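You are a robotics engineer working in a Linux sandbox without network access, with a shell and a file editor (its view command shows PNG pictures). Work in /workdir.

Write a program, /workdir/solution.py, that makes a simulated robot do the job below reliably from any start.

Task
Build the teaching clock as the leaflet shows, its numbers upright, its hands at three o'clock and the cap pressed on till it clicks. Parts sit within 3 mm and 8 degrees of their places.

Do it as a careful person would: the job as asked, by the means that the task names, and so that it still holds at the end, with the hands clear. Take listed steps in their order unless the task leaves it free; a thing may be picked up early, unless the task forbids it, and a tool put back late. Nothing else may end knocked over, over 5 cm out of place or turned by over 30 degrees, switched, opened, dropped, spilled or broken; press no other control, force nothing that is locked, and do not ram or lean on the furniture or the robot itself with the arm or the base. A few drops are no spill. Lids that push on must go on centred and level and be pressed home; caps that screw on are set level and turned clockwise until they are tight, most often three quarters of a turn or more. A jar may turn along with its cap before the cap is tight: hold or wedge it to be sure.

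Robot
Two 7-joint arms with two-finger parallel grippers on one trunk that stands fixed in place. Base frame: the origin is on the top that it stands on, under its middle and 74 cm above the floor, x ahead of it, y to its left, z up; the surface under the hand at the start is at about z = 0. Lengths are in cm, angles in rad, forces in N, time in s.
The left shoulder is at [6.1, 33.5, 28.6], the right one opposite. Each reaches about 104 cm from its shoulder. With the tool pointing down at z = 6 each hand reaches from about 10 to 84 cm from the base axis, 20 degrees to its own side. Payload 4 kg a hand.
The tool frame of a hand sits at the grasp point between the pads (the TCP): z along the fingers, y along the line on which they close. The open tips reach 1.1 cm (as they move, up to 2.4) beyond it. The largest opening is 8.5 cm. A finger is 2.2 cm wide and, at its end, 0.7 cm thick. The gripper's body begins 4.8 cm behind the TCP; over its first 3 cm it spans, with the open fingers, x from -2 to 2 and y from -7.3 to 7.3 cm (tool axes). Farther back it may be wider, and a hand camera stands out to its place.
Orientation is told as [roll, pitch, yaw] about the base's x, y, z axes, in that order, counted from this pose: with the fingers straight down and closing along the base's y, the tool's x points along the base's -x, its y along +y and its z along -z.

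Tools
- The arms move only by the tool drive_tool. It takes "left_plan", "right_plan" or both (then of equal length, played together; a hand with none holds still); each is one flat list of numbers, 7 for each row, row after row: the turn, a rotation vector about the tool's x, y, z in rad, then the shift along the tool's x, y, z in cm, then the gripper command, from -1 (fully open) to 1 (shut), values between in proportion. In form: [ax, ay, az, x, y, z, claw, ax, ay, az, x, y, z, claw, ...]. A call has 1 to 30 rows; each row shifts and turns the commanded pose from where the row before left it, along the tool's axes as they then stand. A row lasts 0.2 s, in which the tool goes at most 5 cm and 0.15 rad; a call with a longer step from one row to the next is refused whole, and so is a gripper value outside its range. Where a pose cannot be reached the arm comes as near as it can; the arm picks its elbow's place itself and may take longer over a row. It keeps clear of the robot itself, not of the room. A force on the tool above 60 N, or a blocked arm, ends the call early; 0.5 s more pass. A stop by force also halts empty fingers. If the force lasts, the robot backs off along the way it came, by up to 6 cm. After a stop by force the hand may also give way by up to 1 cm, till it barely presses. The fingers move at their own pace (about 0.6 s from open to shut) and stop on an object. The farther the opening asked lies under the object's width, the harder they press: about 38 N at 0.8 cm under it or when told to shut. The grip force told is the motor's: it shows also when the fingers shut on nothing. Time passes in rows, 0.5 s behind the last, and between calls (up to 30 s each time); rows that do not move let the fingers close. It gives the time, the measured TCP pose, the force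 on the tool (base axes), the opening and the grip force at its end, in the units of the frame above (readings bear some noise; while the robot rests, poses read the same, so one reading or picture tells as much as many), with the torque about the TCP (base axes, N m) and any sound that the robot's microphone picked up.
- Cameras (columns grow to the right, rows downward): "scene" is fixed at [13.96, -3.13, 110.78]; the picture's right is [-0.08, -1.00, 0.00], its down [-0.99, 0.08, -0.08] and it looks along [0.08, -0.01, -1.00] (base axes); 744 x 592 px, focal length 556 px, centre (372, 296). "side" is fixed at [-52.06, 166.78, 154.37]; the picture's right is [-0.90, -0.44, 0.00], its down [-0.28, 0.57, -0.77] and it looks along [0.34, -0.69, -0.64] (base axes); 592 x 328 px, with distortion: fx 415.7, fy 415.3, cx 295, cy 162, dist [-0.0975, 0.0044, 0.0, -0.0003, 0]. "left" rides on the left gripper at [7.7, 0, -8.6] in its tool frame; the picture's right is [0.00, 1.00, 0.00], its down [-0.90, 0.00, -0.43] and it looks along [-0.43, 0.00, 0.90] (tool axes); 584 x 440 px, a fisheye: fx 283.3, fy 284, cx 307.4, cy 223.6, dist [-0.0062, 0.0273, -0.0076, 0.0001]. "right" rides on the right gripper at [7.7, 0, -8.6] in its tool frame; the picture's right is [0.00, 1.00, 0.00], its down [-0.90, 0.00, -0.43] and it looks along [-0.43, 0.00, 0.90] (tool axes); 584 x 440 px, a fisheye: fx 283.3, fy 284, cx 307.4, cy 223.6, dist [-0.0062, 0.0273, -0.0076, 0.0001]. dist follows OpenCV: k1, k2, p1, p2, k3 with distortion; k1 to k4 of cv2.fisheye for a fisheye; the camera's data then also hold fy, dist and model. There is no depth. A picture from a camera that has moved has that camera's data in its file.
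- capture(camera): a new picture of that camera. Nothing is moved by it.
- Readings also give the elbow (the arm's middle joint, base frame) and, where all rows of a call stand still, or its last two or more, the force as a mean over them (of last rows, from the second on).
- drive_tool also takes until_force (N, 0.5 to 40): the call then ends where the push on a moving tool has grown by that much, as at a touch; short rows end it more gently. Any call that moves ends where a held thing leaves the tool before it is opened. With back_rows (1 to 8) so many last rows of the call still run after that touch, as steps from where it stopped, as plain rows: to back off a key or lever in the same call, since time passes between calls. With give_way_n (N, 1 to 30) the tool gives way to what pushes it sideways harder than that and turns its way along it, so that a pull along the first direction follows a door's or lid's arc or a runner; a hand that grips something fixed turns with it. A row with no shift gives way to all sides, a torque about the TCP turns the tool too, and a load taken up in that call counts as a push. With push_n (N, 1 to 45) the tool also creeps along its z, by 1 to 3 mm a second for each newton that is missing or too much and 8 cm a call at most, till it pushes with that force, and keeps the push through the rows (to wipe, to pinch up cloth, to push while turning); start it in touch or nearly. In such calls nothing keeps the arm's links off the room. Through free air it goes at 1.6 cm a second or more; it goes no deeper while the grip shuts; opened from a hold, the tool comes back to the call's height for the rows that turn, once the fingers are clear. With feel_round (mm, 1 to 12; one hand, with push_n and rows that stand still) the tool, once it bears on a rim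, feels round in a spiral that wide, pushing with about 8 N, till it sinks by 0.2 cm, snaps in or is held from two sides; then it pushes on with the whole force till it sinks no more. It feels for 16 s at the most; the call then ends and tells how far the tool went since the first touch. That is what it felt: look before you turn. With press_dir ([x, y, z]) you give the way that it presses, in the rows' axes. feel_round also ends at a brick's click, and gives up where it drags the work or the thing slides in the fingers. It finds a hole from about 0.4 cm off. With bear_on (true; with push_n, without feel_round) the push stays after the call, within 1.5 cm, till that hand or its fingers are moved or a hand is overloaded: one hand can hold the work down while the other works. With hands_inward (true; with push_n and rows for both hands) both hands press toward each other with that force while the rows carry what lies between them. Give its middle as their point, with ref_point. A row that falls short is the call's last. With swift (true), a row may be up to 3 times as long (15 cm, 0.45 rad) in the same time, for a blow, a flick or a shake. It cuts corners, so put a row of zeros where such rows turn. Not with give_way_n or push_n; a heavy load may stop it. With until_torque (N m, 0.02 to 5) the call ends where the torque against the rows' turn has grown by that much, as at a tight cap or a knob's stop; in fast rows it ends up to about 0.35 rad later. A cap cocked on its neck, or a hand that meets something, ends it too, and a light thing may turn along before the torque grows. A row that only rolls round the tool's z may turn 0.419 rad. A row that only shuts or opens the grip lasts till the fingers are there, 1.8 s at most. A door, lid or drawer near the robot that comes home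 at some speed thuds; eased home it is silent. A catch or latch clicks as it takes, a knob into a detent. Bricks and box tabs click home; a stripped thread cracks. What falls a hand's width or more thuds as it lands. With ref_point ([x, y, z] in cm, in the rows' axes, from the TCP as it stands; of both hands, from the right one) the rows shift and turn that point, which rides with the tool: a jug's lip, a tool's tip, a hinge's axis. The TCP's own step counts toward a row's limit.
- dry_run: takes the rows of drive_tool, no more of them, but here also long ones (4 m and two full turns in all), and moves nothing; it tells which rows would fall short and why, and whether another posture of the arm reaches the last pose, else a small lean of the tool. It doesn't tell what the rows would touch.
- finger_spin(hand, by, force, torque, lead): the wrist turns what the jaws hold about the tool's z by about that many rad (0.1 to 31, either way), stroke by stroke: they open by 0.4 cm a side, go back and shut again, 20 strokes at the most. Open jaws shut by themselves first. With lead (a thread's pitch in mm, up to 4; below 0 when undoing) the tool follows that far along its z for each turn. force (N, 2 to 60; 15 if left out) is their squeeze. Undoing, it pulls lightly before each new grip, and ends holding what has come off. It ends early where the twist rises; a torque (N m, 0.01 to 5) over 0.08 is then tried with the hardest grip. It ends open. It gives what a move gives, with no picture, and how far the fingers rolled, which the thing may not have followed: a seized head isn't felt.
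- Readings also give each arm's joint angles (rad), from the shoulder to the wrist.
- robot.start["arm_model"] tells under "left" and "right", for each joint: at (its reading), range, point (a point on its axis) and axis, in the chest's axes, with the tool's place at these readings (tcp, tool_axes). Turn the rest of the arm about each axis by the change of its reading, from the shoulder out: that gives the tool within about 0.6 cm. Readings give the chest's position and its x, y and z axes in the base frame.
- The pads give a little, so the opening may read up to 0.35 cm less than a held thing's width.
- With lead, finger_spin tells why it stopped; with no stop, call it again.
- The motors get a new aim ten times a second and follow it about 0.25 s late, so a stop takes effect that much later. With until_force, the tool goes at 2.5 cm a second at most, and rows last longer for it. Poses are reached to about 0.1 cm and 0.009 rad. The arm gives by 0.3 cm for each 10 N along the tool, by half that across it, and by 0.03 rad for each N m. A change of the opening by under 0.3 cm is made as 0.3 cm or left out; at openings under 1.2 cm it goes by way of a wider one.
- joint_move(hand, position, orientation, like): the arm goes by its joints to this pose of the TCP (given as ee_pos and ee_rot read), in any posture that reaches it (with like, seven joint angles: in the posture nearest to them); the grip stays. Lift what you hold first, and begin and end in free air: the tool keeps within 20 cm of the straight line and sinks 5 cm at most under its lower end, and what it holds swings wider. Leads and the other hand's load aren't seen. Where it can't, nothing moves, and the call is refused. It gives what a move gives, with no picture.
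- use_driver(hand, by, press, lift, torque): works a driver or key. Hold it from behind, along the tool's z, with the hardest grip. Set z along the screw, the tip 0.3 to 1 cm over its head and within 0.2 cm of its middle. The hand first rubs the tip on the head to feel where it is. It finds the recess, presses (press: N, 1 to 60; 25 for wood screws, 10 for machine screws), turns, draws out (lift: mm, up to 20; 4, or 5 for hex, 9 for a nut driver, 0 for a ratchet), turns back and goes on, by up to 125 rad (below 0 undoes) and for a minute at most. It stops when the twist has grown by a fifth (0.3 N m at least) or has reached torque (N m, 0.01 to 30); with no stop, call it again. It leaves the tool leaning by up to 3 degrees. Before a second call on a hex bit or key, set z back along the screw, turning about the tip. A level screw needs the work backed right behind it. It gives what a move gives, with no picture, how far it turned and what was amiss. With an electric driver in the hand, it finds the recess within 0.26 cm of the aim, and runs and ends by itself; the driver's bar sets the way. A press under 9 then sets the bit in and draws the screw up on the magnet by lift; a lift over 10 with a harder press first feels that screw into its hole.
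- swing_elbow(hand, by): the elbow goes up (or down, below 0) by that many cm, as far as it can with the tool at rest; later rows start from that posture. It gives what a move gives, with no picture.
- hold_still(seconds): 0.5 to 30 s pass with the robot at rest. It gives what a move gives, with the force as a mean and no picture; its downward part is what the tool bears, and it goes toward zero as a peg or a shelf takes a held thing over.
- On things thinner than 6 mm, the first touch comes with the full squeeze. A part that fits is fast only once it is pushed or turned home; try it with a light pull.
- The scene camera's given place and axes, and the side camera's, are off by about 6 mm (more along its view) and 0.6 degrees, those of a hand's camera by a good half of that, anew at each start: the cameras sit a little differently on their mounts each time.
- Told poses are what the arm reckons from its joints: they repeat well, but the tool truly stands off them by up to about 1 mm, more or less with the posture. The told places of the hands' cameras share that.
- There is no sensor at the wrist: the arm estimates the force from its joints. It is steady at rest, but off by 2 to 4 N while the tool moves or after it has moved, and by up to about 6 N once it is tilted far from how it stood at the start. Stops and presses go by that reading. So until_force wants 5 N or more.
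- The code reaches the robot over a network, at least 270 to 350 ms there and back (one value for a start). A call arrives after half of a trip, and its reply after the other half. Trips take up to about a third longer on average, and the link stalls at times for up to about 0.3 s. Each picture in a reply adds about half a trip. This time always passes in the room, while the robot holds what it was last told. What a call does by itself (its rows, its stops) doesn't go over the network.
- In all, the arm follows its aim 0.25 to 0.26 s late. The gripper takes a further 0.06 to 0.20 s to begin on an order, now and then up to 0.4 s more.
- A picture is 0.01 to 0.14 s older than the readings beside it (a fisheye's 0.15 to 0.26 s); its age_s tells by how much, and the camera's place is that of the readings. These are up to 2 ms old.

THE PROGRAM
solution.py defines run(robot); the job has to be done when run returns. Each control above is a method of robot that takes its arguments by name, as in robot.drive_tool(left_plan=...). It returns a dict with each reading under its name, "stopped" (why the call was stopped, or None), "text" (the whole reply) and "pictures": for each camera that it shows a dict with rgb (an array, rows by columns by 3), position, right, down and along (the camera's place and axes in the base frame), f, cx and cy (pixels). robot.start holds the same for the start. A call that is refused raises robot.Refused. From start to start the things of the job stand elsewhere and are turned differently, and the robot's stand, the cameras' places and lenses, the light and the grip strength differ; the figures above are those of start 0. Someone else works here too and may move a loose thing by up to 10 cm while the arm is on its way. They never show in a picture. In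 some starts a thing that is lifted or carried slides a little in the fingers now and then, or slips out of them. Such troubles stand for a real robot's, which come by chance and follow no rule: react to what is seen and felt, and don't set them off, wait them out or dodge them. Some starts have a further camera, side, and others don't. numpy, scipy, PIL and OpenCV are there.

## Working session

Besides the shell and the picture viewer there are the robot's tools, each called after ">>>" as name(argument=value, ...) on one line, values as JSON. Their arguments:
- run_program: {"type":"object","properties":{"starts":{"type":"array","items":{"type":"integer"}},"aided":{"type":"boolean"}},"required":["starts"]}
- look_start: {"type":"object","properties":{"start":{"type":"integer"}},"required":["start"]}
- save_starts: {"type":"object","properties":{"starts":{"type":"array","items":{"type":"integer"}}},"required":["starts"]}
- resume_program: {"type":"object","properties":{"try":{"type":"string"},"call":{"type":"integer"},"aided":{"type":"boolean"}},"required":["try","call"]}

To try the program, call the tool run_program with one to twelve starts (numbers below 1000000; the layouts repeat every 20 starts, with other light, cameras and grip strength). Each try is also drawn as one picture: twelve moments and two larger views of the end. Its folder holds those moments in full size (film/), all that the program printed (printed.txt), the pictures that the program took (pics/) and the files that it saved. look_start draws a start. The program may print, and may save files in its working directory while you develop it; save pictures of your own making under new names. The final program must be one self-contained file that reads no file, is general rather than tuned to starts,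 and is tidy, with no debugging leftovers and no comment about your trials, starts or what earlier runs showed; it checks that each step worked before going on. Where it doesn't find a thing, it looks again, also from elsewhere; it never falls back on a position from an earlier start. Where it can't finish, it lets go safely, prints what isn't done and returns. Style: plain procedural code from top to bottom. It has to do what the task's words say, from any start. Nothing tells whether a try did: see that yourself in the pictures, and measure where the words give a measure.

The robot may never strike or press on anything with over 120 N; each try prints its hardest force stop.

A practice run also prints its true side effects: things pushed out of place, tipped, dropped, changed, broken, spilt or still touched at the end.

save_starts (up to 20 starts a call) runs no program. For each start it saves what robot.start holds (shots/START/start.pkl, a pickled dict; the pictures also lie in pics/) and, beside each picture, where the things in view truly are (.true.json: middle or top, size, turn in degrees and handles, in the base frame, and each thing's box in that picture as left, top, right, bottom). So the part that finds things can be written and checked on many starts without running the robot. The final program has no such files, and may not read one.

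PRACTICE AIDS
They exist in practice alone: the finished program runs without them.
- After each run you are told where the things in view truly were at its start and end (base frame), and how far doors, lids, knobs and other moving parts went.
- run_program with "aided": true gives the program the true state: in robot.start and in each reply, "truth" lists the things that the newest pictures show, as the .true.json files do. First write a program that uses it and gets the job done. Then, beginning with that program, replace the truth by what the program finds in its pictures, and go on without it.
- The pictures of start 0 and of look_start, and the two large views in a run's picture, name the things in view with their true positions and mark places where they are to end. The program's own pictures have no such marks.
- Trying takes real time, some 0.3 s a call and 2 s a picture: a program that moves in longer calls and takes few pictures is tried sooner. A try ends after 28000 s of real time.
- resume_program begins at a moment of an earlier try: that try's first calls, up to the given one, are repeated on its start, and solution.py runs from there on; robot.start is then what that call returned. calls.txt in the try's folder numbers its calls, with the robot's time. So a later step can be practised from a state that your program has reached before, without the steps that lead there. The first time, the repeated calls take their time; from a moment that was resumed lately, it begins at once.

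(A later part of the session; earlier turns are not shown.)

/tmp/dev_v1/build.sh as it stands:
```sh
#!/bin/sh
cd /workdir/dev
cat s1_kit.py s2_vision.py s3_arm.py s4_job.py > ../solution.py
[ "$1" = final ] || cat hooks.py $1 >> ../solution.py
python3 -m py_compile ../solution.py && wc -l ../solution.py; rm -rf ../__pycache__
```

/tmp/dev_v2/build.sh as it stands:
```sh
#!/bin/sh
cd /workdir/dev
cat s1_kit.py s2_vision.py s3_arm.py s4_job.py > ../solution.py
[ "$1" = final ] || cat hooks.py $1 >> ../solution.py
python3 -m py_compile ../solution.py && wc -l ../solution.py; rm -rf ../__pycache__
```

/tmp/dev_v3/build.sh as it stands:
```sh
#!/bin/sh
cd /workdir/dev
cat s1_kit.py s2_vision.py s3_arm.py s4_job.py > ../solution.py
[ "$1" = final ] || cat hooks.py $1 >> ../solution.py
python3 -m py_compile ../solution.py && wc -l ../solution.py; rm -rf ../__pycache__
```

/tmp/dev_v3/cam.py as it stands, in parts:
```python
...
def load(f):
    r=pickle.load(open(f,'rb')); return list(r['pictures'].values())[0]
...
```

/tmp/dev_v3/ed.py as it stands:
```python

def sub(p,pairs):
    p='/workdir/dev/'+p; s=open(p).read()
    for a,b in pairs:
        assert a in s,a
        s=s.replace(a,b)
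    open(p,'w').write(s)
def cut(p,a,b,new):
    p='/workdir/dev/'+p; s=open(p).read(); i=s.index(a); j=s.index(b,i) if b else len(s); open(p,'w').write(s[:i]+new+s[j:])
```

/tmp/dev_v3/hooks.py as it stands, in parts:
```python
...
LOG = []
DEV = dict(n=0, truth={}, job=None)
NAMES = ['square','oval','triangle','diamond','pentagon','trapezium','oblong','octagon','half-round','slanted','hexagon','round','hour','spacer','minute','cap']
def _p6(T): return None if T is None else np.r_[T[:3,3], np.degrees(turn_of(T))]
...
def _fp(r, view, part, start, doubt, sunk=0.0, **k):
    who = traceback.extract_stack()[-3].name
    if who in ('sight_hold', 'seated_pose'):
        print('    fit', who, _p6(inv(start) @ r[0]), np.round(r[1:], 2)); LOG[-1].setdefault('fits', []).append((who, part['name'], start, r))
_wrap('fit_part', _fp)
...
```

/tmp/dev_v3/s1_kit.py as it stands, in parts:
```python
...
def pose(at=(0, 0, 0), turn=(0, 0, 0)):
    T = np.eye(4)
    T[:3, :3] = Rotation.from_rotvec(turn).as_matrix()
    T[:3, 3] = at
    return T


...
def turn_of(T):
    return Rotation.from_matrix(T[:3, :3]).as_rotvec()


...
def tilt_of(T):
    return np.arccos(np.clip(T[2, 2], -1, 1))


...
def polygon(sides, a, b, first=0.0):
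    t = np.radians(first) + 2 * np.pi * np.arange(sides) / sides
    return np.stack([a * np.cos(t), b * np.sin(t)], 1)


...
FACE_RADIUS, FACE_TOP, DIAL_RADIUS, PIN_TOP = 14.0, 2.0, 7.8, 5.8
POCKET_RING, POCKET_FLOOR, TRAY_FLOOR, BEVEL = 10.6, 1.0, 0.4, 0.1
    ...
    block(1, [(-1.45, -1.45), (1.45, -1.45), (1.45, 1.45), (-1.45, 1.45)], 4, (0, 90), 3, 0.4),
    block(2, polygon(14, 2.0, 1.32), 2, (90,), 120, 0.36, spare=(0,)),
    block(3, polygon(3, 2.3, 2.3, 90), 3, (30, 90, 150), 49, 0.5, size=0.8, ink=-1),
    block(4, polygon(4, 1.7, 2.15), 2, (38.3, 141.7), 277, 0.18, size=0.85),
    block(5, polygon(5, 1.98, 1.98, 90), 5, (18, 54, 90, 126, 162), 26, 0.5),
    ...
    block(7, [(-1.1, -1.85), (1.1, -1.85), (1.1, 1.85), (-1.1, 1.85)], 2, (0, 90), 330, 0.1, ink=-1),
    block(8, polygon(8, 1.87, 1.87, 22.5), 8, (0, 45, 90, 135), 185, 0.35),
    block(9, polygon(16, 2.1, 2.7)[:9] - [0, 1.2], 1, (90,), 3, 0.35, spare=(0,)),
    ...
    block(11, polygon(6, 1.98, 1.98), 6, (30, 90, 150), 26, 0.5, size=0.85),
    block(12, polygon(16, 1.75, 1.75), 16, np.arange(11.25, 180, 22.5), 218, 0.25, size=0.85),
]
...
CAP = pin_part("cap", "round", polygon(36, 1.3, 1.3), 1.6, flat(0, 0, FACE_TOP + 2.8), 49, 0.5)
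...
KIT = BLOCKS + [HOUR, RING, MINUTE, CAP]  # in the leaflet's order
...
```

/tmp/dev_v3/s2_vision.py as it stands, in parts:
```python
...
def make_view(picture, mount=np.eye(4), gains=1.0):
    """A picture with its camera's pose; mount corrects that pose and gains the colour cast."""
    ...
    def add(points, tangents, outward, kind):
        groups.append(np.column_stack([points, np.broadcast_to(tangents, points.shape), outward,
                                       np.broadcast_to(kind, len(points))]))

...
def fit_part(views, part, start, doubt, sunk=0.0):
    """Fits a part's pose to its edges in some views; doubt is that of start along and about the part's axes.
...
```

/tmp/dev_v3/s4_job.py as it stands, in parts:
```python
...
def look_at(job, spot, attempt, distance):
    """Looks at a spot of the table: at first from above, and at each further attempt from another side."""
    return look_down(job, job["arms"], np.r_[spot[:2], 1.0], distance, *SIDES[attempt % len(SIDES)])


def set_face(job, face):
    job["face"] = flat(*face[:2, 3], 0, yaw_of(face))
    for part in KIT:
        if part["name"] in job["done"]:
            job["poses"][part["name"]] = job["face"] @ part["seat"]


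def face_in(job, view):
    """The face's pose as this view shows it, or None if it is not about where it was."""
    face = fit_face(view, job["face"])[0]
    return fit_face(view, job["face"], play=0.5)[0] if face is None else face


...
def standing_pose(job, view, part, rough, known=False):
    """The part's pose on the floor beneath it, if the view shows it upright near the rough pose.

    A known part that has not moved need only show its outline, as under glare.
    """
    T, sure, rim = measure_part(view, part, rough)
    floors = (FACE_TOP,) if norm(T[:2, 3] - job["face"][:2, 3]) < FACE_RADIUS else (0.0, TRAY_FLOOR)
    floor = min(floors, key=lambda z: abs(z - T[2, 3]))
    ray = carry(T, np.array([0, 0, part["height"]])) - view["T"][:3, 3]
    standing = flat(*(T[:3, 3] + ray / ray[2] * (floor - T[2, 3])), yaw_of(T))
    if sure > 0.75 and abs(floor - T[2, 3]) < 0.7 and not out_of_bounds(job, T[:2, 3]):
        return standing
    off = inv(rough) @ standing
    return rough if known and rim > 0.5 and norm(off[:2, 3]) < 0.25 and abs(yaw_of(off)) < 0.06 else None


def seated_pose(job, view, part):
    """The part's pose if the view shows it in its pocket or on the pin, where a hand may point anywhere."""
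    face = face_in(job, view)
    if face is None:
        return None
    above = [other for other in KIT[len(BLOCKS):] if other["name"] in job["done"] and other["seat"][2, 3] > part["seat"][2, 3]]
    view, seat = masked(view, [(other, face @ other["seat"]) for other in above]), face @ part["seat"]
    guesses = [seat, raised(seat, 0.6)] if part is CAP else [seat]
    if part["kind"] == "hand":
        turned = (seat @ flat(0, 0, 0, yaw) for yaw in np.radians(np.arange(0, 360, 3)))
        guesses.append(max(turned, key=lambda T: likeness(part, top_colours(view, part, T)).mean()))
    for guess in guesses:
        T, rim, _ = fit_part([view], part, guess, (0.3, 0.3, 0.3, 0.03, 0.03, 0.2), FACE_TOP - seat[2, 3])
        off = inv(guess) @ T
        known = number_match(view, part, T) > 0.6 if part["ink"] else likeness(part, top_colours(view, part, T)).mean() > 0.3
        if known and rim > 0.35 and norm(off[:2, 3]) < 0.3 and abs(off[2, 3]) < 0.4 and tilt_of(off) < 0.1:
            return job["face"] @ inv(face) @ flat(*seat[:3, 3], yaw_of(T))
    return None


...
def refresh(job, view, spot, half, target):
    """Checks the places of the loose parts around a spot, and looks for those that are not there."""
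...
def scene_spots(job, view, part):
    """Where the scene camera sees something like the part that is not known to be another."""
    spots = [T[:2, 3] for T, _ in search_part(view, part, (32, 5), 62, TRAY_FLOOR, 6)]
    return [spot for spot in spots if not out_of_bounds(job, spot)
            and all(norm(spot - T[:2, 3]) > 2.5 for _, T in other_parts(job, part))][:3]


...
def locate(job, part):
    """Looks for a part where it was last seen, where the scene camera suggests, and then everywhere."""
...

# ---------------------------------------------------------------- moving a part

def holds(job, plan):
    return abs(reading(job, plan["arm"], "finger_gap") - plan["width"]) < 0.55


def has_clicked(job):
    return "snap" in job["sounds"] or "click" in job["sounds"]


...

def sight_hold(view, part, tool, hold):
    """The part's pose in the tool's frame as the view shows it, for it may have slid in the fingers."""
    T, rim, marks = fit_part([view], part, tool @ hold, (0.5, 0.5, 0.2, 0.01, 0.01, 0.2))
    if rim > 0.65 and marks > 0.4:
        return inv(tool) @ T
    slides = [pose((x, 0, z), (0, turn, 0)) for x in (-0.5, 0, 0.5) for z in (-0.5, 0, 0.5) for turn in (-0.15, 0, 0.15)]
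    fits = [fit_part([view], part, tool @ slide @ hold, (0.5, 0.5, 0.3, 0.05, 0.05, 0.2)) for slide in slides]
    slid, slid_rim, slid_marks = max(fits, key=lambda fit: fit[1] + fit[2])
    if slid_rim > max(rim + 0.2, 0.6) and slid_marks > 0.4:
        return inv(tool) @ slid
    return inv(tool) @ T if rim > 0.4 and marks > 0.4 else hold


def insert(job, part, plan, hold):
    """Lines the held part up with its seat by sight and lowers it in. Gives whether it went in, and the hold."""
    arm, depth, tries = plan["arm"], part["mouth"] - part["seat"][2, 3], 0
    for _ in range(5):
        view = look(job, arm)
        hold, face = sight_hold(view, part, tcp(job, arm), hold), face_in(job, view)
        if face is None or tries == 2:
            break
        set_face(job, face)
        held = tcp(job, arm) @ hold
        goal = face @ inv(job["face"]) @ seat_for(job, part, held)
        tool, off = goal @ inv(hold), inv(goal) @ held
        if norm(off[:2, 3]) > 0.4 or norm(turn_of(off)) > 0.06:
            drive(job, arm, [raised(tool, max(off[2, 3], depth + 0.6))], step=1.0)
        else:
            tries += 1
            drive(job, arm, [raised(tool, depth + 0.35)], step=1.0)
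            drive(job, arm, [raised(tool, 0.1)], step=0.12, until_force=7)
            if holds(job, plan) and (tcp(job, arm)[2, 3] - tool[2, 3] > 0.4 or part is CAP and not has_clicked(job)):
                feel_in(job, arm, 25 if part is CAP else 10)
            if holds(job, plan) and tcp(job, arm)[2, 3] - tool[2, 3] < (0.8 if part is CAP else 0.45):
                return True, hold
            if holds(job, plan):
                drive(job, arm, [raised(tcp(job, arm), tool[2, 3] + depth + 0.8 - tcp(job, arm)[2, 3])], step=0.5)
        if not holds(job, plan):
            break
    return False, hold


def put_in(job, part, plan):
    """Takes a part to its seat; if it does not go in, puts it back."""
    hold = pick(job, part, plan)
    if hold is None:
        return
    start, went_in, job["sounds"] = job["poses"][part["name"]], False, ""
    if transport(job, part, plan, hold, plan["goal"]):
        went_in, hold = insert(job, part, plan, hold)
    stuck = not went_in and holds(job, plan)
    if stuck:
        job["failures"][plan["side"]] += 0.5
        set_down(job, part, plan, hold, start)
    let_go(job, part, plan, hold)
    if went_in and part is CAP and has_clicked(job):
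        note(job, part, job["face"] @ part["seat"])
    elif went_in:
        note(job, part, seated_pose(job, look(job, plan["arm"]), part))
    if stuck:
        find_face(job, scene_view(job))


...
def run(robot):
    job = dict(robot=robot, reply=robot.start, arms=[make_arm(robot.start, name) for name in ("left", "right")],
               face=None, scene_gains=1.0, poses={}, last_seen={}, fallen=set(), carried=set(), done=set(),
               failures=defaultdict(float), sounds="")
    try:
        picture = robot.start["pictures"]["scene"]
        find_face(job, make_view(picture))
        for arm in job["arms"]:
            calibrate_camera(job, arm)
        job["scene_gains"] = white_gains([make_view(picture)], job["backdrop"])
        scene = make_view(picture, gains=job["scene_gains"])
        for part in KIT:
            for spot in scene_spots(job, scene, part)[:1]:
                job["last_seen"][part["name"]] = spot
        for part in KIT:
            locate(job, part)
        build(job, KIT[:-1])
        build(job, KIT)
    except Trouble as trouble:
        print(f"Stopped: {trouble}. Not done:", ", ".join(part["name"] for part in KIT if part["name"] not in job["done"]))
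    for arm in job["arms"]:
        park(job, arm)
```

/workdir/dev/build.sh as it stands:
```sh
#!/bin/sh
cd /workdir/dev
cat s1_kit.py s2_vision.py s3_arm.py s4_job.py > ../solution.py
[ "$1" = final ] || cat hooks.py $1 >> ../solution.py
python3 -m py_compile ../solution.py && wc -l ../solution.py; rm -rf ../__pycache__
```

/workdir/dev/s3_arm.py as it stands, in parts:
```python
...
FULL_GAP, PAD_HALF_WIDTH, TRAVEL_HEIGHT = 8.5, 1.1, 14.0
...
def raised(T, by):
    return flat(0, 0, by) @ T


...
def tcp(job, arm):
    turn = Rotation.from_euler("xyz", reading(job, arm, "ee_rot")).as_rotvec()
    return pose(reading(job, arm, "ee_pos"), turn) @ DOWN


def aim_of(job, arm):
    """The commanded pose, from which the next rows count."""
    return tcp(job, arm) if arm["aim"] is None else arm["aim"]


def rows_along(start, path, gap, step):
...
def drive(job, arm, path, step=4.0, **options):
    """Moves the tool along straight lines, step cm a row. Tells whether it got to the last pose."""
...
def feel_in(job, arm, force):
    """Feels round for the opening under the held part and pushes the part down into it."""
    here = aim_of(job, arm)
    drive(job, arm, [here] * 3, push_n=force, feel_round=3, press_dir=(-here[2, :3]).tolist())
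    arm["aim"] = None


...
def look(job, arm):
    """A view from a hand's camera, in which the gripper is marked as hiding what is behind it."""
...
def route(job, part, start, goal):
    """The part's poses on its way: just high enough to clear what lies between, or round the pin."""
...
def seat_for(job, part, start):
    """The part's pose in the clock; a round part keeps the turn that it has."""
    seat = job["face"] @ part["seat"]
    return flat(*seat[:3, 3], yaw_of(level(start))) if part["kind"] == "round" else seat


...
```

```bash
cd /workdir; cat > /tmp/e1.py <<'EOF'
exec(open('/workdir/dev/ed.py').read())
sub('s1_kit.py',[('polygon(14, 2.0, 1.32)','polygon(14, 1.98, 1.31)'),('polygon(4, 1.7, 2.15)','polygon(4, 1.675, 2.115)'),
 ('polygon(8, 1.87, 1.87, 22.5)','polygon(8, 1.855, 1.855, 22.5)'),('polygon(16, 1.75, 1.75)','polygon(16, 1.74, 1.74)')])
sub('s4_job.py',[
('''    floors = (FACE_TOP,) if norm(T[:2, 3] - job["face"][:2, 3]) < FACE_RADIUS else (0.0, TRAY_FLOOR)
    floor = min(floors, key=lambda z: abs(z - T[2, 3]))
''','''    floor = FACE_TOP if norm(T[:2, 3] - job["face"][:2, 3]) < FACE_RADIUS else TRAY_FLOOR if T[2, 3] > 0.05 else 0.0
'''),
('''(0.3, 0.3, 0.3, 0.03, 0.03, 0.2), FACE_TOP''','''(0.5, 0.5, 0.02, 0.003, 0.003, 0.2), FACE_TOP'''),
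('''norm(off[:2, 3]) < 0.3 and abs(off[2, 3]) < 0.4 and tilt_of(off) < 0.1:''','''norm(off[:2, 3]) < 0.22 and abs(off[2, 3]) < 0.3:'''),
('''        for part in KIT:
            for spot in scene_spots(job, scene, part)[:1]:
                job["last_seen"][part["name"]] = spot
        for part in KIT:
            locate(job, part)
''','''        survey(job, scene)
'''),
('''# ---------------------------------------------------------------- moving a part
''','''def survey(job, scene):
    """Finds all parts, first by a look at the spots that the scene camera suggests."""
    for part in KIT:
        for spot in scene_spots(job, scene, part) if part["name"] not in job["poses"] else ():
            view = look_at(job, spot, 0, 23.0) if part["name"] not in job["poses"] else None
            if view:
                refresh(job, view, spot, 15, part)
    for part in KIT:
        locate(job, part)


# ---------------------------------------------------------------- moving a part
'''),
('''        scene = make_view(picture, gains=job["scene_gains"])
        survey(job, scene)
''','''        survey(job, make_view(picture, gains=job["scene_gains"]))
'''),
])
cut('s4_job.py','def sight_hold(','def put_in(','''def sight_hold(view, part, tool, hold):
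    """The part's pose in the tool's frame as the view shows it, for it may have slid in the fingers."""
    T, rim, marks = fit_part([view], part, tool @ hold, (0.5, 0.5, 0.05, 0.01, 0.01, 0.2))
    if rim < 0.65 or marks < 0.4:
        slides = [pose((x, 0, z)) for x in (-0.5, 0, 0.5) for z in (-0.5, 0, 0.5)]
        fits = [fit_part([view], part, tool @ slide @ hold, (0.5, 0.5, 0.2, 0.01, 0.01, 0.2)) for slide in slides]
        best = max(fits, key=lambda fit: fit[1] + fit[2])
        if best[1] > max(rim + 0.2, 0.6):
            T, rim, marks = best
    return inv(tool) @ T if rim > 0.35 and marks > 0.4 else hold


def lower_in(job, part, plan, tool, home):
    """Lowers the held part into its seat, feeling for it if it catches. Tells whether the tool got down to home."""
    arm = plan["arm"]
    for _ in range(2):
        if holds(job, plan) and tcp(job, arm)[2, 3] > home + 0.4:
            drive(job, arm, [raised(tool, 0.1)], step=0.12, until_force=7)
    if holds(job, plan) and (tcp(job, arm)[2, 3] > home + 0.4 or part is CAP and not has_clicked(job)):
        feel_in(job, arm, 25 if part is CAP else 10)
    return holds(job, plan) and tcp(job, arm)[2, 3] < home + (0.8 if part is CAP else 0.45)


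def insert(job, part, plan, hold):
    """Lines the held part up with its seat by sight and lowers it in. Gives whether it went in, and the hold."""
    arm, depth, as_gripped, tries = plan["arm"], part["mouth"] - part["seat"][2, 3], hold, 0
    for _ in range(5):
        view = look(job, arm)
        hold, face = sight_hold(view, part, tcp(job, arm), hold), face_in(job, view)
        if face is None or tries == 2:
            break
        set_face(job, face)
        held = tcp(job, arm) @ hold
        goal = face @ inv(job["face"]) @ seat_for(job, part, held)
        tool, off = goal @ inv(hold), inv(goal) @ held
        if norm(off[:2, 3]) > 0.4 or norm(turn_of(off)) > 0.06:
            drive(job, arm, [raised(tool, max(off[2, 3], depth + 0.6))], step=1.0)
        else:
            tries += 1
            drive(job, arm, [raised(tool, depth + 0.35)], step=1.0)
            if lower_in(job, part, plan, tool, max(tool[2, 3], (goal @ inv(as_gripped))[2, 3])):
                return True, hold
            if holds(job, plan):
                drive(job, arm, [raised(tcp(job, arm), tool[2, 3] + depth + 0.8 - tcp(job, arm)[2, 3])], step=0.5)
        if not holds(job, plan):
            break
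    return False, hold


''')
sub('hooks.py',[('''    if who in ('sight_hold', 'seated_pose'):
        print(''','''    if who in ('sight_hold', 'seated_pose'):
        if who == 'seated_pose' or doubt[2] < .1: print(''')])
EOF
python3 /tmp/e1.py; dev/build.sh; cat /tmp/t9.py
```

```text
1585 ../solution.py
exec(open('/workdir/dev/rp.py').read())
import collections
Z=collections.defaultdict(list); H=collections.defaultdict(list); S=collections.defaultdict(list); SL=[]
for d in sorted(glob.glob('/workdir/runs/011*')+glob.glob('/workdir/runs/009_start[267]')+glob.glob('/workdir/runs/009_start1[27]')):
    L=getlog(os.path.basename(d)); seen=set()
    for e in L:
        if e['camera']=='scene' or not e['truth']: continue
        t=truths(e['truth']); w=e['who']
        if 'inspect' in w or w.startswith('look<put_in') or w=='look<install':
            v=getview(e); face=face_in(dict(face=e['face']),v)
            if face is None: continue
            for n,p in zip(NAMES[:12],KIT):
                if n in t and abs(t[n][2,3]-1)<.1 and ('inspect' in w or p['name']==e['part']):
                    seat=face@p['seat']; T,rim,_=fit_part([v],p,seat,(.5,.5,.02,.003,.003,.2),1.0); off=inv(seat)@T
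                    lo=raised(seat,-.8); T2,rim2,_=fit_part([v],p,lo,(.5,.5,.02,.003,.003,.2),1.0)
                    S['inspect' in w].append((norm(off[:2,3]),rim,number_match(v,p,T),norm((inv(lo)@T2)[:2,3]),rim2,off[2,3]))
            continue
        kind='held' if 'insert' in w else 'pick' if 'pick' in w else None
        if not kind or (kind,e['part']) in seen or e['part']=='cap': continue
        seen.add((kind,e['part'])); p=PART[e['part']]; n=NAMES[[q['name'] for q in KIT].index(e['part'])]
        tr=[x for x in e['truth'] if x['name'].startswith(n)]
        if n not in t: continue
        v=getview(e); T=t[n]
        if kind=='pick':
            if tr[0]['tilt']==0: Z[p['name']].append(measure_part(v,p,T)[0][2,3]-T[2,3])
        else:
            if tr[0]['tilt']>0: SL.append((d[-7:],n,tr[0]['tilt'])); continue
            face=fit_face(v,e['face'])[0]
            if face is None or 'teaching' not in t: continue
            T=face@inv(t['teaching'])@T; x=unit(v['T'][:2,3]-T[:2,3]); y=np.array([-x[1],x[0]])
            for dz in (.2,.05,.02):
                T2,rim,mk=fit_part([v],p,T,(.5,.5,dz,.01,.01,.2)); err=T2[:3,3]-T[:3,3]; H[dz,p['name']].append((err[:2]@x,err[:2]@y,err[2],rim))
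np.set_printoptions(precision=2)
print('pick z mean',np.array([np.mean(Z[p['name']]) for p in KIT[:-1]])); print('pick z min ',np.array([np.min(Z[p['name']]) for p in KIT[:-1]])); print('pick z max ',np.array([np.max(Z[p['name']]) for p in KIT[:-1]]))
for dz in (.2,.05,.02):
    A=np.vstack([H[dz,p['name']] for p in KIT[:-1]]); print(dz,'rms',np.sqrt((A**2).mean(0)).round(3).tolist(),'rim pct',np.percentile(A[:,3],[0,5,20])); print('   lat',np.array([np.mean(H[dz,p['name']],0)[0] for p in KIT[:-1]]))
for k in S:
    A=np.array(S[k]); print('seat',k,len(A),'lat',np.percentile(A[:,0],[50,95,99,100]),'rim',np.percentile(A[:,1],[0,2,10]),'num',np.percentile(A[:,2],[0,2,10]),'| wrong z lat',np.percentile(A[:,3],[5,25,50]),'rim',np.percentile(A[:,4],[25,50,75]),'z',np.percentile(A[:,5],[0,100]))
print(SL)
```

```bash
cd /workdir; time python3 /tmp/t9.py; nproc
```

```text
pick z mean [ 0.02 -0.04 -0.04 -0.02  0.05 -0.13 -0.02 -0.05 -0.   -0.06 -0.07 -0.   -0.06  0.01 -0.1 ]
pick z min  [-0.04 -0.17 -0.15 -0.29 -0.04 -0.25 -0.13 -0.11 -0.09 -0.15 -0.17 -0.15 -0.1  -0.07 -0.14]
pick z max  [ 0.09  0.02  0.05  0.08  0.16  0.    0.08  0.01  0.11  0.01 -0.02  0.06 -0.01  0.06 -0.05]
0.2 rms [0.056, 0.043, 0.114, 0.895] rim pct [0.47 0.54 0.82]
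   lat [ 0.   -0.02 -0.    0.03 -0.02 -0.   -0.02  0.01 -0.06 -0.04 -0.02  0.04 -0.02 -0.03 -0.04]
0.05 rms [0.05, 0.043, 0.041, 0.88] rim pct [0.39 0.52 0.78]
   lat [ 0.02 -0.01  0.    0.03 -0.    0.02 -0.01  0.02 -0.04 -0.01 -0.    0.03  0.01  0.02 -0.03]
0.02 rms [0.051, 0.043, 0.01, 0.871] rim pct [0.42 0.52 0.76]
   lat [ 0.02 -0.    0.    0.03  0.    0.02 -0.01  0.03 -0.03  0.    0.    0.02  0.04  0.04  0.  ]
seat False 132 lat [0.05 0.1  0.12 0.14] rim [0.7  0.75 0.85] num [0.9  0.9  0.91] | wrong z lat [0.1  0.18 0.21] rim [0.33 0.49 0.62] z [-0.01  0.01]
seat True 168 lat [0.06 0.13 0.15 0.17] rim [0.   0.75 0.89] num [0.   0.26 0.89] | wrong z lat [0.08 0.32 0.37] rim [0.73 0.85 0.95] z [-0.01  0.  ]
[('start12', 'square', 1), ('start17', 'diamond', 4), ('start17', 'oblong', 1), ('start17', 'hour', 1), ('_start7', 'diamond', 1), ('start10', 'slanted', 1)]
2
real	1m1.427s
user	0m59.487s
sys	0m1.419s
```

```bash
cd /workdir; dev/build.sh; grep -c "swing_risk\|lower_in\|def survey" solution.py; grep -h "left the tool" runs/0*/printed.txt | cut -c1-130; for d in runs/009* runs/011*; do grep -l "left the tool" $d/printed.txt; done; python3 -c "
import json;print(json.load(open('/workdir/shots/3/pics/000_scene.true.json'))['things'][2])"
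```

```text
1585 ../solution.py
7
  #387 t866 drive r install [ 44.63 -18.75   8.12] F [0.7 0.7 0. ] gap 0.0 25.6 stopped in row 3 (right hand): the held thing left
  #65 t159 drive l install [27.13  6.86  8.01] F [-0.3  2.7 -1.4] gap 0.0 19.3 stopped in row 17 (left hand): the held thing left 
  #273 t545 drive r install [26.46 16.51 10.11] F [ 0.   0.1 -0.2] gap 0.0 22.2 stopped in row 11 (right hand): the held thing lef
  #262 t492 drive l insert<install [21.98  5.94  8.54] F [-1.  1.  2.] gap 0.0 30.1 stopped in row 4 (left hand): the held thing l
  #319 t601 drive r install [ 30.32 -14.91   7.91] F [-1.1  0.3 -1.2] gap 0.0 34.6 stopped in row 2 (right hand): the held thing l
  #332 t631 drive r install [ 31.32 -15.1    7.62] F [-1.2  0.1 -2.4] gap 0.0 34.0 stopped in row 2 (right hand): the held thing l
  #53 t114 drive r transport<put_in<install<build [36.54 11.77  7.11] F [ 0.1  0.2 -1.4] gap 0.0 19.2 stopped in row 10 (right han
  #282 t570 drive l transport<put_in<install<build [25.7  20.98  9.34] F [-1.5  0.1  1.1] gap 0.0 30.9 stopped in row 10 (left han
runs/009_start10/printed.txt
runs/009_start11/printed.txt
runs/011_start10/printed.txt
runs/011_start11/printed.txt
{'name': 'oval number block', 'centre': [32.9, 41.5, 1.6], 'size': [4.0, 2.6, 2.4], 'yaw': -125.0, 'tilt': 0, 'foot_top_z': [0.4, 2.8], 'box': [109, 187, 134, 213]}
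```

```bash
cd /workdir; cat > dev/drop.py <<'EOF'
# dev only: opens the fingers once on each part's way, to exercise the recovery code
_rng = np.random.default_rng(int(time.time()) % 1000 + __import__('os').getpid())
_dropped = set()
_transport, _install, _look = transport, install, look
def transport(job, part, plan, hold, goal):
    if part['name'] in _dropped: return _transport(job, part, plan, hold, goal)
    _dropped.add(part['name']); arm = plan['arm']
    path = [T @ inv(hold) for T in route(job, part, tcp(job, arm) @ hold, goal)]
    rows = rows_along(aim_of(job, arm), path, arm['gap'], 3.0)[:27]
    k = int(_rng.integers(0, len(rows)))
    rows[k:, 6] = 1 - 2 * min(plan['width'] + 1.2, 8.5) / FULL_GAP
    rows = np.vstack([rows, np.tile(np.r_[np.zeros(6), rows[-1, 6]], (3, 1))])[:k + 4]
    job['reply'] = job['robot'].drive_tool(**{arm['name'] + '_plan': rows.ravel().tolist()}); arm['aim'] = None
    print('  DROP', part['name'], k, len(rows), _p6(tcp(job, arm) @ hold)); DEV['fresh'] = True
    return False
_holds = holds
def holds(job, plan): return _holds(job, plan) and not DEV.get('fresh')
def look(job, arm):
    v = _look(job, arm); DEV['fresh'] = False
    if DEV.get('part') in _dropped:
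        n = NAMES[[p['name'] for p in KIT].index(DEV['part'])]
        t = [(t['centre'], t['yaw'], t['tilt'], t['foot_top_z']) for t in LOG[-1]['truth'] or [] if t['name'].startswith(n)]
        if t and t != DEV.get('lastt'): print('  TRUTH', DEV['part'], t[0]); DEV['lastt'] = t
    return v
def install(job, part):
    try: _install(job, part)
    except Trouble as e: print('  GIVEUP', e); job['done'].add(part['name'])
def inspect(job): return True
EOF
dev/build.sh drop.py
```

```text
1613 ../solution.py
```

>>> run_program(starts=[1,4,6,11,15,18], aided=true)

```text
start 1: the program ran to its end; ended at 3231 s after 1527 calls; force stops 0; side effects: none; picture: runs/012_start1/film.png
truly, at the start (base frame, cm): teaching clock face middle [26.8, 7.0, 2.9], turned -90.0 degrees; oblong number block middle [27.9, 43.4, 1.6], turned -70.0 degrees; oval number block middle [27.9, 36.5, 1.6], turned -125.0 degrees; round number block middle [27.9, 29.6, 1.6], turned -40.0 degrees; pentagon number block middle [21.1, 51.6, 1.2], turned -15.0 degrees; half-round number block middle [21.1, 36.6, 1.6], turned -60.0 degrees; diamond number block middle [21.0, 29.6, 1.6], turned -15.0 degrees; hexagon number block middle [27.8, -16.1, 1.6], turned -109.0 degrees; triangle number block middle [29.1, -22.7, 1.6], turned -69.0 degrees; octagon number block middle [29.4, -29.8, 1.6], turned -144.0 degrees; square number block middle [21.0, -16.8, 1.6], turned -49.0 degrees; trapezium number block middle [21.7, -23.7, 1.6], turned -104.0 degrees; slanted number block middle [22.5, -30.6, 1.6], turned -74.0 degrees; hour hand middle [34.8, 39.7, 0.9], turned -180.0 degrees; spacer ring middle [34.8, 29.7, 0.8], turned -90.0 degrees; minute hand middle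 [35.7, -24.5, 0.9], turned 6.0 degrees
truly, at the end (base frame, cm): teaching clock face middle [21.6, 6.4, 2.9], turned -90.0 degrees; oblong number block middle [12.4, 11.7, 2.2], turned -91.0 degrees; oval number block middle [26.9, -2.9, 2.2], turned -91.0 degrees; round number block middle [32.3, 6.3, 2.2], turned -90.0 degrees; pentagon number block middle [17.3, 50.9, 1.6], turned -95.0 degrees; half-round number block middle [23.3, 31.3, 2.8], turned 8.0 degrees; diamond number block middle [14.3, 22.0, 1.3], turned -9.0 degrees; hexagon number block middle [30.9, 11.6, 2.2], turned -90.0 degrees; triangle number block middle [27.0, -14.5, 1.3], turned -79.0 degrees; octagon number block middle [16.4, 15.6, 2.2], turned -91.0 degrees; square number block middle [23.3, -14.4, 1.9], turned -74.0 degrees; trapezium number block middle [11.0, 6.5, 2.2], turned -90.0 degrees; slanted number block middle [27.1, 15.5, 2.2], turned -91.0 degrees; hour hand middle [29.3, 19.2, 2.4], turned -158.0 degrees; spacer ring middle [29.8, 23.8, 2.5], turned -84.0 degrees; minute hand middle [24.3, 6.3, 2.5], turned -91.0 degrees
.1 -1.4] gap 8.51 0.1  
  #1523 t3219 joint l swing<travel<look_down<look_at<loo [34.69  1.87 14.01] F [0.2 3.1 0.2] gap 8.51 0.0 [-0.01  0.76 -1.06  1.81  0.51  0.93  1.13]  
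  #1524 t3220 drive l travel<look_down<look_at<look_clos [34.75  1.92  8.81] F [-0.2  2.4  1.8] gap 8.51 0.1  
  #1525 PIC265 left look<look<look_down<look_at<look_closely
    fit seated_pose [-0.08 -0.33  0.    0.   -0.   -0.  ] [0.12 0.5 ]
    fit seated_pose [ 0.02 -0.18  0.    0.    0.   -0.  ] [0.1 0.5]
  seated cap False
    saw cap [22.3   6.08  2.    0.    0.    0.  ] {'cap': '[22.3   6.08  2.    0.  ]'}
  plan cap [22.3   6.08  2.    0.    0.    0.  ] 0 []
  REST cap [22.3   6.08  2.    0.    0.    0.  ] None None
  GIVEUP the cap cannot be gripped where it lies
  #1526 t3226 drive l rise<travel<park [34.74  1.9  14.03] F [ 0.1  3.  -2.2] gap 8.51 0.1  
  #1527 t3231 joint l swing<travel<park [29.98 49.98 20.  ] F [2.1 1.7 0.1] gap 8.51 0.1 [-1.44  0.66 -1.25  1.86  0.48  1.37  2.44]  
cpu 363.04915998

start 4: the program ran to its end; ended at 106 s after 30 calls; force stops 2, the hardest at 72 N; side effects: none; picture: runs/012_start4/film.png
truly, at the start (base frame, cm): teaching clock face middle [21.8, 12.0, 2.9], turned -90.0 degrees; oblong number block middle [24.0, 47.8, 1.6], turned -71.0 degrees; oval number block middle [23.9, 40.9, 1.6], turned -126.0 degrees; round number block middle [23.8, 34.0, 1.6], turned -41.0 degrees; pentagon number block middle [17.3, 47.9, 1.6], turned -106.0 degrees; half-round number block middle [17.1, 41.1, 1.6], turned -61.0 degrees; diamond number block middle [16.9, 34.2, 1.6], turned -16.0 degrees; hexagon number block middle [23.7, -10.1, 1.6], turned -118.0 degrees; triangle number block middle [23.9, -16.9, 1.6], turned -78.0 degrees; octagon number block middle [22.9, -23.9, 1.6], turned -153.0 degrees; square number block middle [16.8, -9.7, 1.6], turned -58.0 degrees; trapezium number block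 middle [16.4, -16.6, 1.6], turned -113.0 degrees; slanted number block middle [16.0, -23.5, 1.6], turned -83.0 degrees; hour hand middle [30.9, 43.9, 0.9], turned 179.0 degrees; spacer ring middle [30.7, 34.0, 0.8], turned -91.0 degrees; minute hand middle [30.1, -19.7, 0.9], turned -3.0 degrees
truly, at the end (base frame, cm): teaching clock face middle [21.8, 12.5, 2.9], turned -89.0 degrees; oblong number block middle [24.0, 47.8, 1.6], turned -71.0 degrees; oval number block middle [23.9, 40.9, 1.6], turned -126.0 degrees; round number block middle [23.8, 34.0, 1.6], turned -41.0 degrees; pentagon number block middle [17.3, 47.9, 1.6], turned -106.0 degrees; half-round number block middle [17.1, 41.1, 1.6], turned -61.0 degrees; diamond number block middle [16.9, 34.2, 1.6], turned -16.0 degrees; hexagon number block middle [31.2, -25.7, 1.6], turned -161.0 degrees; triangle number block middle [26.5, -31.4, 1.6], turned -123.0 degrees; octagon number block middle [15.7, -34.0, 1.6], turned -158.0 degrees; square number block middle [26.4, -20.5, 1.6], turned -102.0 degrees; trapezium number block middle [21.4, -25.9, 1.6], turned -160.0 degrees; slanted number block middle [13.4, -29.3, 1.6], turned -141.0 degrees; hour hand middle [30.9, 43.9, 0.9], turned 179.0 degrees; spacer ring middle [30.7, 34.0, 0.8], turned -91.0 degrees; minute hand middle [29.0, -37.5, 0.9], turned -44.0 degrees
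ark<take_turn<look_d [30.02 50.04 20.  ] F [0.8 0.  0.5] gap 8.51 0.1 [-1.44  0.66 -1.25  1.86  0.48  1.37  2.45]  {'stops so far': '4, the hardest at 72 N'}
  #27 t98 joint r swing<travel<look_down<look_at<fin [26.43 -9.87 17.24] F [17.1 -4.3 11.5] gap 8.29 0.1 [-0.16  0.66 -1.26  1.99  0.46  1.09  1.81]  {'stops so far': '4, the hardest at 72 N'}
  #28 t100 joint r swing<travel<look_down<look_at<fin [ 28.57 -10.02  15.47] F [ 0.  -2.7  5.8] gap 8.48 0.0 [-0.1   0.79 -1.08  1.82  0.34  1.21  2.04]  {'stops so far': '4, the hardest at 72 N'}
  #29 PIC5 right look<look<look_down<look_at<find_face
Stopped: the clock face was not found. Not done: block 1, block 2, block 3, block 4, block 5, block 6, block 7, block 8, block 9, block 10, block 11, block 12, hour hand, spacer ring, minute hand, cap
  #30 t105 joint r swing<travel<park [ 29.97 -49.99  19.96] F [-0.5  0.3  0.6] gap 8.51 0.1 [-1.44  0.66 -1.24  1.86  0.48  1.37  2.45]  {'stops so far': '4, the hardest at 72 N'}
cpu 1.76267186

start 6: the program ran to its end; ended at 2838 s after 1332 calls; force stops 0; side effects: none; picture: runs/012_start6/film.png
truly, at the start (base frame, cm): teaching clock face middle [31.8, 7.0, 2.9], turned -90.0 degrees; oblong number block middle [32.9, 43.4, 1.6], turned -70.0 degrees; oval number block middle [32.9, 36.5, 1.6], turned -125.0 degrees; round number block middle [32.9, 29.6, 1.6], turned -40.0 degrees; pentagon number block middle [26.2, 43.4, 1.6], turned -105.0 degrees; half-round number block middle [26.1, 36.6, 1.6], turned -60.0 degrees; diamond number block middle [26.0, 29.6, 1.6], turned -15.0 degrees; hexagon number block middle [33.6, -19.9, 1.6], turned -113.0 degrees; triangle number block middle [34.3, -26.6, 1.6], turned -73.0 degrees;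 octagon number block middle [34.0, -33.7, 1.6], turned -148.0 degrees; square number block middle [26.7, -20.1, 1.6], turned -53.0 degrees; trapezium number block middle [26.9, -26.9, 1.6], turned -108.0 degrees; slanted number block middle [27.1, -33.8, 1.6], turned -78.0 degrees; hour hand middle [39.8, 39.6, 0.9], turned -180.0 degrees; spacer ring middle [39.8, 29.7, 0.8], turned -90.0 degrees; minute hand middle [40.7, -28.9, 0.9], turned 2.0 degrees
truly, at the end (base frame, cm): teaching clock face middle [31.8, 6.8, 2.9], turned -90.0 degrees; oblong number block middle [22.6, 12.1, 2.2], turned -90.0 degrees; oval number block middle [30.2, 22.1, 1.3], turned -176.0 degrees; round number block middle [45.3, 15.4, 1.2], turned 23.0 degrees; pentagon number block middle [22.8, 1.5, 2.2], turned -90.0 degrees; half-round number block middle [31.9, 17.4, 2.2], turned -89.0 degrees; diamond number block middle [24.8, 21.5, 1.3], turned 10.0 degrees; hexagon number block middle [41.0, 12.2, 2.2], turned -89.0 degrees; triangle number block middle [34.8, -3.2, 2.9], turned 35.0 degrees; octagon number block middle [26.4, 15.9, 2.2], turned -90.0 degrees; square number block middle [24.4, -0.6, 5.5], turned -86.0 degrees; trapezium number block middle [21.3, 6.7, 2.2], turned -90.0 degrees; slanted number block middle [37.1, 16.0, 2.2], turned -90.0 degrees; hour hand middle [31.9, 5.4, 2.5], turned -180.0 degrees; spacer ring middle [34.7, 9.0, 2.4], turned -108.0 degrees; minute hand middle [34.4, 6.5, 3.5], turned -98.0 degrees
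6.61  8.46] F [1.3 3.4 1.2] gap 2.88 37.4 stopped in row 6 (right hand): the force on the tool changed by as much as was asked; the commanded pose now lies on the row's line, as far along as the tool got 
  #1328 t2828 drive r feel_in<lower_in<insert<put_in [32.04  6.73  8.16] F [ 0.8  3.  -0.7] gap 2.88 37.8 stopped in row 3 (right hand): it sank and bears again, or is held from two sides; the commanded pose is now the measured one {'the right tool went since the first touch': [0.03, 0.14, -0.18], 'heard': 'snap'}
  insert True
  #1329 t2829 drive r set_gap<let_go<put_in<install [32.05  6.73  8.18] F [ 1.6  2.1 -1.4] gap 3.36 0.7  
  #1330 t2831 drive r let_go<put_in<install<install [32.12  6.74 11.22] F [ 3.9 -0.1 -1. ] gap 3.36 0.1  
  #1331 t2832 drive r rise<travel<park [32.06  6.74 14.03] F [ 2.4  3.4 -1.7] gap 3.36 0.0  
  #1332 t2838 joint r swing<travel<park [ 30.02 -49.99  19.99] F [ 3.8  0.9 -2.8] gap 3.36 0.0 [-1.44  0.65 -1.24  1.87  0.48  1.36  2.45]  
cpu 275.080120529

start 11: the program ran to its end; ended at 3482 s after 1456 calls; force stops 0; side effects: none; picture: runs/012_start11/film.png
truly, at the start (base frame, cm): teaching clock face middle [22.0, 6.8, 2.9], turned -90.0 degrees; oblong number block middle [23.4, 43.8, 1.6], turned -68.0 degrees; oval number block middle [23.7, 36.9, 1.6], turned -123.0 degrees; round number block middle [23.9, 30.0, 1.6], turned -38.0 degrees; pentagon number block middle [16.7, 43.5, 1.6], turned -103.0 degrees; half-round number block middle [16.9, 36.7, 1.6], turned -58.0 degrees; diamond number block middle [17.0, 29.7, 1.6], turned -13.0 degrees; hexagon number block middle [23.8, -15.9, 1.6], turned -113.0 degrees; triangle number block middle [24.6, -22.7, 1.6], turned -73.0 degrees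; octagon number block middle [24.2, -29.7, 1.6], turned -148.0 degrees; square number block middle [16.9, -16.2, 1.6], turned -53.0 degrees; trapezium number block middle [17.1, -23.1, 1.6], turned -108.0 degrees; slanted number block middle [17.3, -30.0, 1.6], turned -78.0 degrees; hour hand middle [30.4, 40.3, 0.9], turned -178.0 degrees; spacer ring middle [30.8, 30.3, 0.8], turned -88.0 degrees; minute hand middle [31.0, -25.0, 0.9], turned 2.0 degrees
truly, at the end (base frame, cm): teaching clock face middle [23.0, 7.0, 2.9], turned -87.0 degrees; oblong number block middle [13.5, 11.9, 2.2], turned -88.0 degrees; oval number block middle [28.8, -1.9, 2.2], turned -87.0 degrees; round number block middle [33.6, 7.5, 2.2], turned -87.0 degrees; pentagon number block middle [15.8, 22.6, 1.4], turned -101.0 degrees; half-round number block middle [22.6, 17.7, 2.2], turned -87.0 degrees; diamond number block middle [18.1, -2.4, 2.2], turned -87.0 degrees; hexagon number block middle [28.6, -8.7, 1.2], turned -63.0 degrees; triangle number block middle [24.1, -3.6, 2.2], turned -87.0 degrees; octagon number block middle [17.3, 15.9, 2.2], turned -88.0 degrees; square number block middle [32.5, 2.2, 2.2], turned -87.0 degrees; trapezium number block middle [12.1, 5.9, 3.0], turned -153.0 degrees; slanted number block middle [27.9, 16.4, 2.2], turned -87.0 degrees; hour hand middle [23.0, 5.6, 2.5], turned -177.0 degrees; spacer ring middle [22.9, 7.0, 3.4], turned -100.0 degrees; minute hand middle [25.6, 7.1, 4.2], turned -87.0 degrees
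ap 3.43 0.0 [-1.43  0.65 -1.24  1.86  0.48  1.37  2.45]  
  #1453 t3472 joint l swing<travel<look_down<look_at<loc [28.88  7.09 14.02] F [-1.   0.3  0.7] gap 8.53 0.0 [-0.01  0.75 -1.13  1.9   0.52  1.08  1.81]  
  #1454 t3472 drive l travel<look_down<look_at<locate<in [28.87  7.09 13.79] F [-1.3  0.6  0.8] gap 8.53 0.1  
  #1455 PIC270 left look<look<look_down<look_at<locate
    fit seated_pose [ 0.02 -0.43  0.    0.    0.   -0.  ] [0.18 0.5 ]
    fit seated_pose [-0.29 -0.03  0.    0.   -0.    0.  ] [0.28 0.5 ]
  seated cap False
    saw cap [25.1  16.55  2.    0.    0.   -0.  ] {'cap': '[25.1  16.55  2.   -0.  ]'}
    paint cap [[25.1, 17.1], [17.1, 19.6], [30.9, 15.9]]
  plan cap [25.1  16.55  2.    0.    0.   -0.  ] 0 []
  REST cap [25.1  16.55  2.    0.    0.   -0.  ] None None
  GIVEUP the cap cannot be gripped where it lies
  #1456 t3482 joint l swing<travel<park [30.01 50.   20.03] F [-0.5 -0.7  0.8] gap 8.53 0.1 [-1.44  0.65 -1.25  1.87  0.48  1.37  2.45]  
cpu 216.53868071

start 15: the program ran to its end; ended at 4026 s after 1683 calls; force stops 0; side effects: none; picture: runs/012_start15/film.png
truly, at the start (base frame, cm): teaching clock face middle [31.8, 2.0, 2.9], turned -90.0 degrees; oblong number block middle [34.1, 36.9, 1.6], turned -72.0 degrees; oval number block middle [33.9, 30.0, 1.6], turned -127.0 degrees; round number block middle [33.7, 23.1, 1.6], turned -42.0 degrees; pentagon number block middle [27.4, 37.0, 1.6], turned -107.0 degrees; half-round number block middle [15.3, 26.0, 1.2], turned -153.0 degrees; diamond number block middle [26.8, 23.3, 1.6], turned -17.0 degrees; hexagon number block middle [33.4, -21.1, 1.6], turned -113.0 degrees; triangle number block middle [34.2, -27.9, 1.6], turned -73.0 degrees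; octagon number block middle [33.9, -34.9, 1.6], turned -148.0 degrees; square number block middle [26.5, -21.4, 1.6], turned -53.0 degrees; trapezium number block middle [26.8, -28.3, 1.6], turned -108.0 degrees; slanted number block middle [27.0, -35.2, 1.6], turned -78.0 degrees; hour hand middle [40.9, 32.9, 0.9], turned 178.0 degrees; spacer ring middle [40.6, 23.0, 0.8], turned -92.0 degrees; minute hand middle [40.7, -30.1, 0.9], turned 2.0 degrees
truly, at the end (base frame, cm): teaching clock face middle [31.8, 2.0, 2.9], turned -90.0 degrees; oblong number block middle [26.5, 16.2, 1.1], turned -70.0 degrees; oval number block middle [41.9, 31.3, 2.0], turned 47.0 degrees; round number block middle [42.5, 2.0, 2.2], turned -90.0 degrees; pentagon number block middle [22.9, -3.3, 2.2], turned -91.0 degrees; half-round number block middle [32.0, 12.6, 2.2], turned -90.0 degrees; diamond number block middle [26.5, -7.2, 2.2], turned -90.0 degrees; hexagon number block middle [41.1, 7.3, 2.2], turned -90.0 degrees; triangle number block middle [32.4, -8.7, 2.2], turned -89.0 degrees; octagon number block middle [26.5, 11.2, 2.2], turned -90.0 degrees; square number block middle [41.0, -3.4, 2.2], turned -90.0 degrees; trapezium number block middle [25.7, -14.2, 1.2], turned -18.0 degrees; slanted number block middle [37.1, 11.2, 2.2], turned -90.0 degrees; hour hand middle [44.2, 15.5, 0.5], turned -16.0 degrees; spacer ring middle [32.2, 17.7, 0.4], turned -76.0 degrees; minute hand middle [35.8, -5.1, 3.3], turned -82.0 degrees
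.7 5.1 1.1] gap 8.51 0.1  
  #1677 t4014 joint l swing<travel<look_down<look_at<loo [37.29 12.02 14.01] F [1.5 5.8 3.3] gap 8.51 0.1 [-0.13  0.78 -1.04  1.76  0.52  1.18  2.07]  
  #1678 t4015 drive l travel<look_down<look_at<look_clos [37.28 11.98  8.76] F [1.9 6.  4.2] gap 8.51 0.1  
  #1679 PIC362 left look<look<look_down<look_at<look_closely
    fit seated_pose [-0.3  -0.07 -0.    0.   -0.    0.  ] [0.42 0.5 ]
    fit seated_pose [-0.02 -0.06 -0.   -0.01  0.    0.  ] [0.36 0.5 ]
  seated cap False
    saw cap [31.48 -0.26  2.    0.    0.    0.  ] {'cap': '[31.48 -0.26  2.    0.  ]'}
  plan cap [31.48 -0.26  2.    0.    0.    0.  ] 0 []
  REST cap [31.48 -0.26  2.    0.    0.    0.  ] None None
  GIVEUP the cap cannot be gripped where it lies
  #1680 t4021 drive l rise<travel<park [37.3  12.   14.05] F [1.6 5.7 2.5] gap 8.51 0.0  
  #1681 t4025 joint l swing<travel<park [29.98 49.97 20.03] F [3.2 4.8 2. ] gap 8.51 0.1 [-1.44  0.65 -1.24  1.86  0.47  1.37  2.46]  
cpu 224.792409523

start 18: the program ran to its end; ended at 3231 s after 1426 calls; force stops 0; side effects: none; picture: runs/012_start18/film.png
truly, at the start (base frame, cm): teaching clock face middle [26.8, 7.0, 2.9], turned -90.0 degrees; oblong number block middle [28.5, 42.5, 1.6], turned -66.0 degrees; oval number block middle [28.9, 35.6, 1.6], turned -121.0 degrees; round number block middle [29.4, 28.7, 1.6], turned -36.0 degrees; pentagon number block middle [21.8, 42.0, 1.6], turned -101.0 degrees; half-round number block middle [22.2, 35.3, 1.6], turned -56.0 degrees; diamond number block middle [22.5, 28.3, 1.6], turned -11.0 degrees; hexagon number block middle [28.7, -19.8, 1.6], turned -118.0 degrees; triangle number block middle [28.9, -26.6, 1.6], turned -78.0 degrees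; octagon number block middle [28.1, -33.6, 1.6], turned -153.0 degrees; square number block middle [21.8, -19.5, 1.6], turned -58.0 degrees; trapezium number block middle [21.5, -26.4, 1.6], turned -113.0 degrees; slanted number block middle [21.2, -33.3, 1.6], turned -83.0 degrees; hour hand middle [35.6, 39.2, 0.9], turned -176.0 degrees; spacer ring middle [36.3, 29.3, 0.8], turned -86.0 degrees; minute hand middle [35.2, -29.4, 0.9], turned -3.0 degrees
truly, at the end (base frame, cm): teaching clock face middle [26.8, 7.0, 2.9], turned -90.0 degrees; oblong number block middle [17.6, 12.3, 2.2], turned -89.0 degrees; oval number block middle [32.1, -2.1, 2.2], turned -92.0 degrees; round number block middle [37.5, 7.0, 2.2], turned -90.0 degrees; pentagon number block middle [17.8, 1.7, 2.2], turned -89.0 degrees; half-round number block middle [26.9, 17.7, 2.2], turned -90.0 degrees; diamond number block middle [21.6, -2.2, 2.2], turned -90.0 degrees; hexagon number block middle [39.6, -6.8, 1.7], turned -173.0 degrees; triangle number block middle [27.4, -3.6, 2.2], turned -90.0 degrees; octagon number block middle [31.7, -29.5, 1.6], turned 38.0 degrees; square number block middle [36.0, 1.8, 2.2], turned -91.0 degrees; trapezium number block middle [17.4, -7.3, 1.3], turned -126.0 degrees; slanted number block middle [32.1, 16.2, 2.2], turned -90.0 degrees; hour hand middle [26.8, 5.6, 2.5], turned -179.0 degrees; spacer ring middle [37.1, 22.7, 0.4], turned -154.0 degrees; minute hand middle [29.4, 7.0, 3.5], turned -90.0 degrees
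<travel<look_down<look_at<loca [26.93  7.1  14.  ] F [ 2.6  1.3 -2. ] gap 8.53 0.1  
  #1423 t3220 joint l swing<travel<look_down<look_at<loc [32.45  7.3  13.97] F [ 1.9  1.8 -1.8] gap 8.53 0.1 [-0.02  0.77 -1.08  1.81  0.52  1.12  1.9 ]  
  #1424 t3222 drive l travel<look_down<look_at<locate<in [32.41  7.29 13.74] F [ 0.8  1.8 -2.1] gap 8.53 0.1  
  #1425 PIC286 left look<look<look_down<look_at<locate
    fit seated_pose [ 0.23 -0.16 -0.    0.    0.   -0.  ] [0.25 0.5 ]
    fit seated_pose [ 0.2  -0.09  0.    0.    0.   -0.  ] [0.28 0.5 ]
  seated cap False
    saw cap [28.77 14.68  2.    0.    0.   -0.  ] {'cap': '[28.77 14.68  2.   -0.  ]'}
    paint cap [[29.0, 15.0]]
  plan cap [28.77 14.68  2.    0.    0.   -0.  ] 0 []
  REST cap [28.77 14.68  2.    0.    0.   -0.  ] None None
  GIVEUP the cap cannot be gripped where it lies
  #1426 t3231 joint l swing<travel<park [30.01 49.98 19.97] F [ 3.2  1.3 -2.9] gap 8.53 0.1 [-1.44  0.65 -1.24  1.87  0.48  1.36  2.45]  
cpu 155.284850285
```

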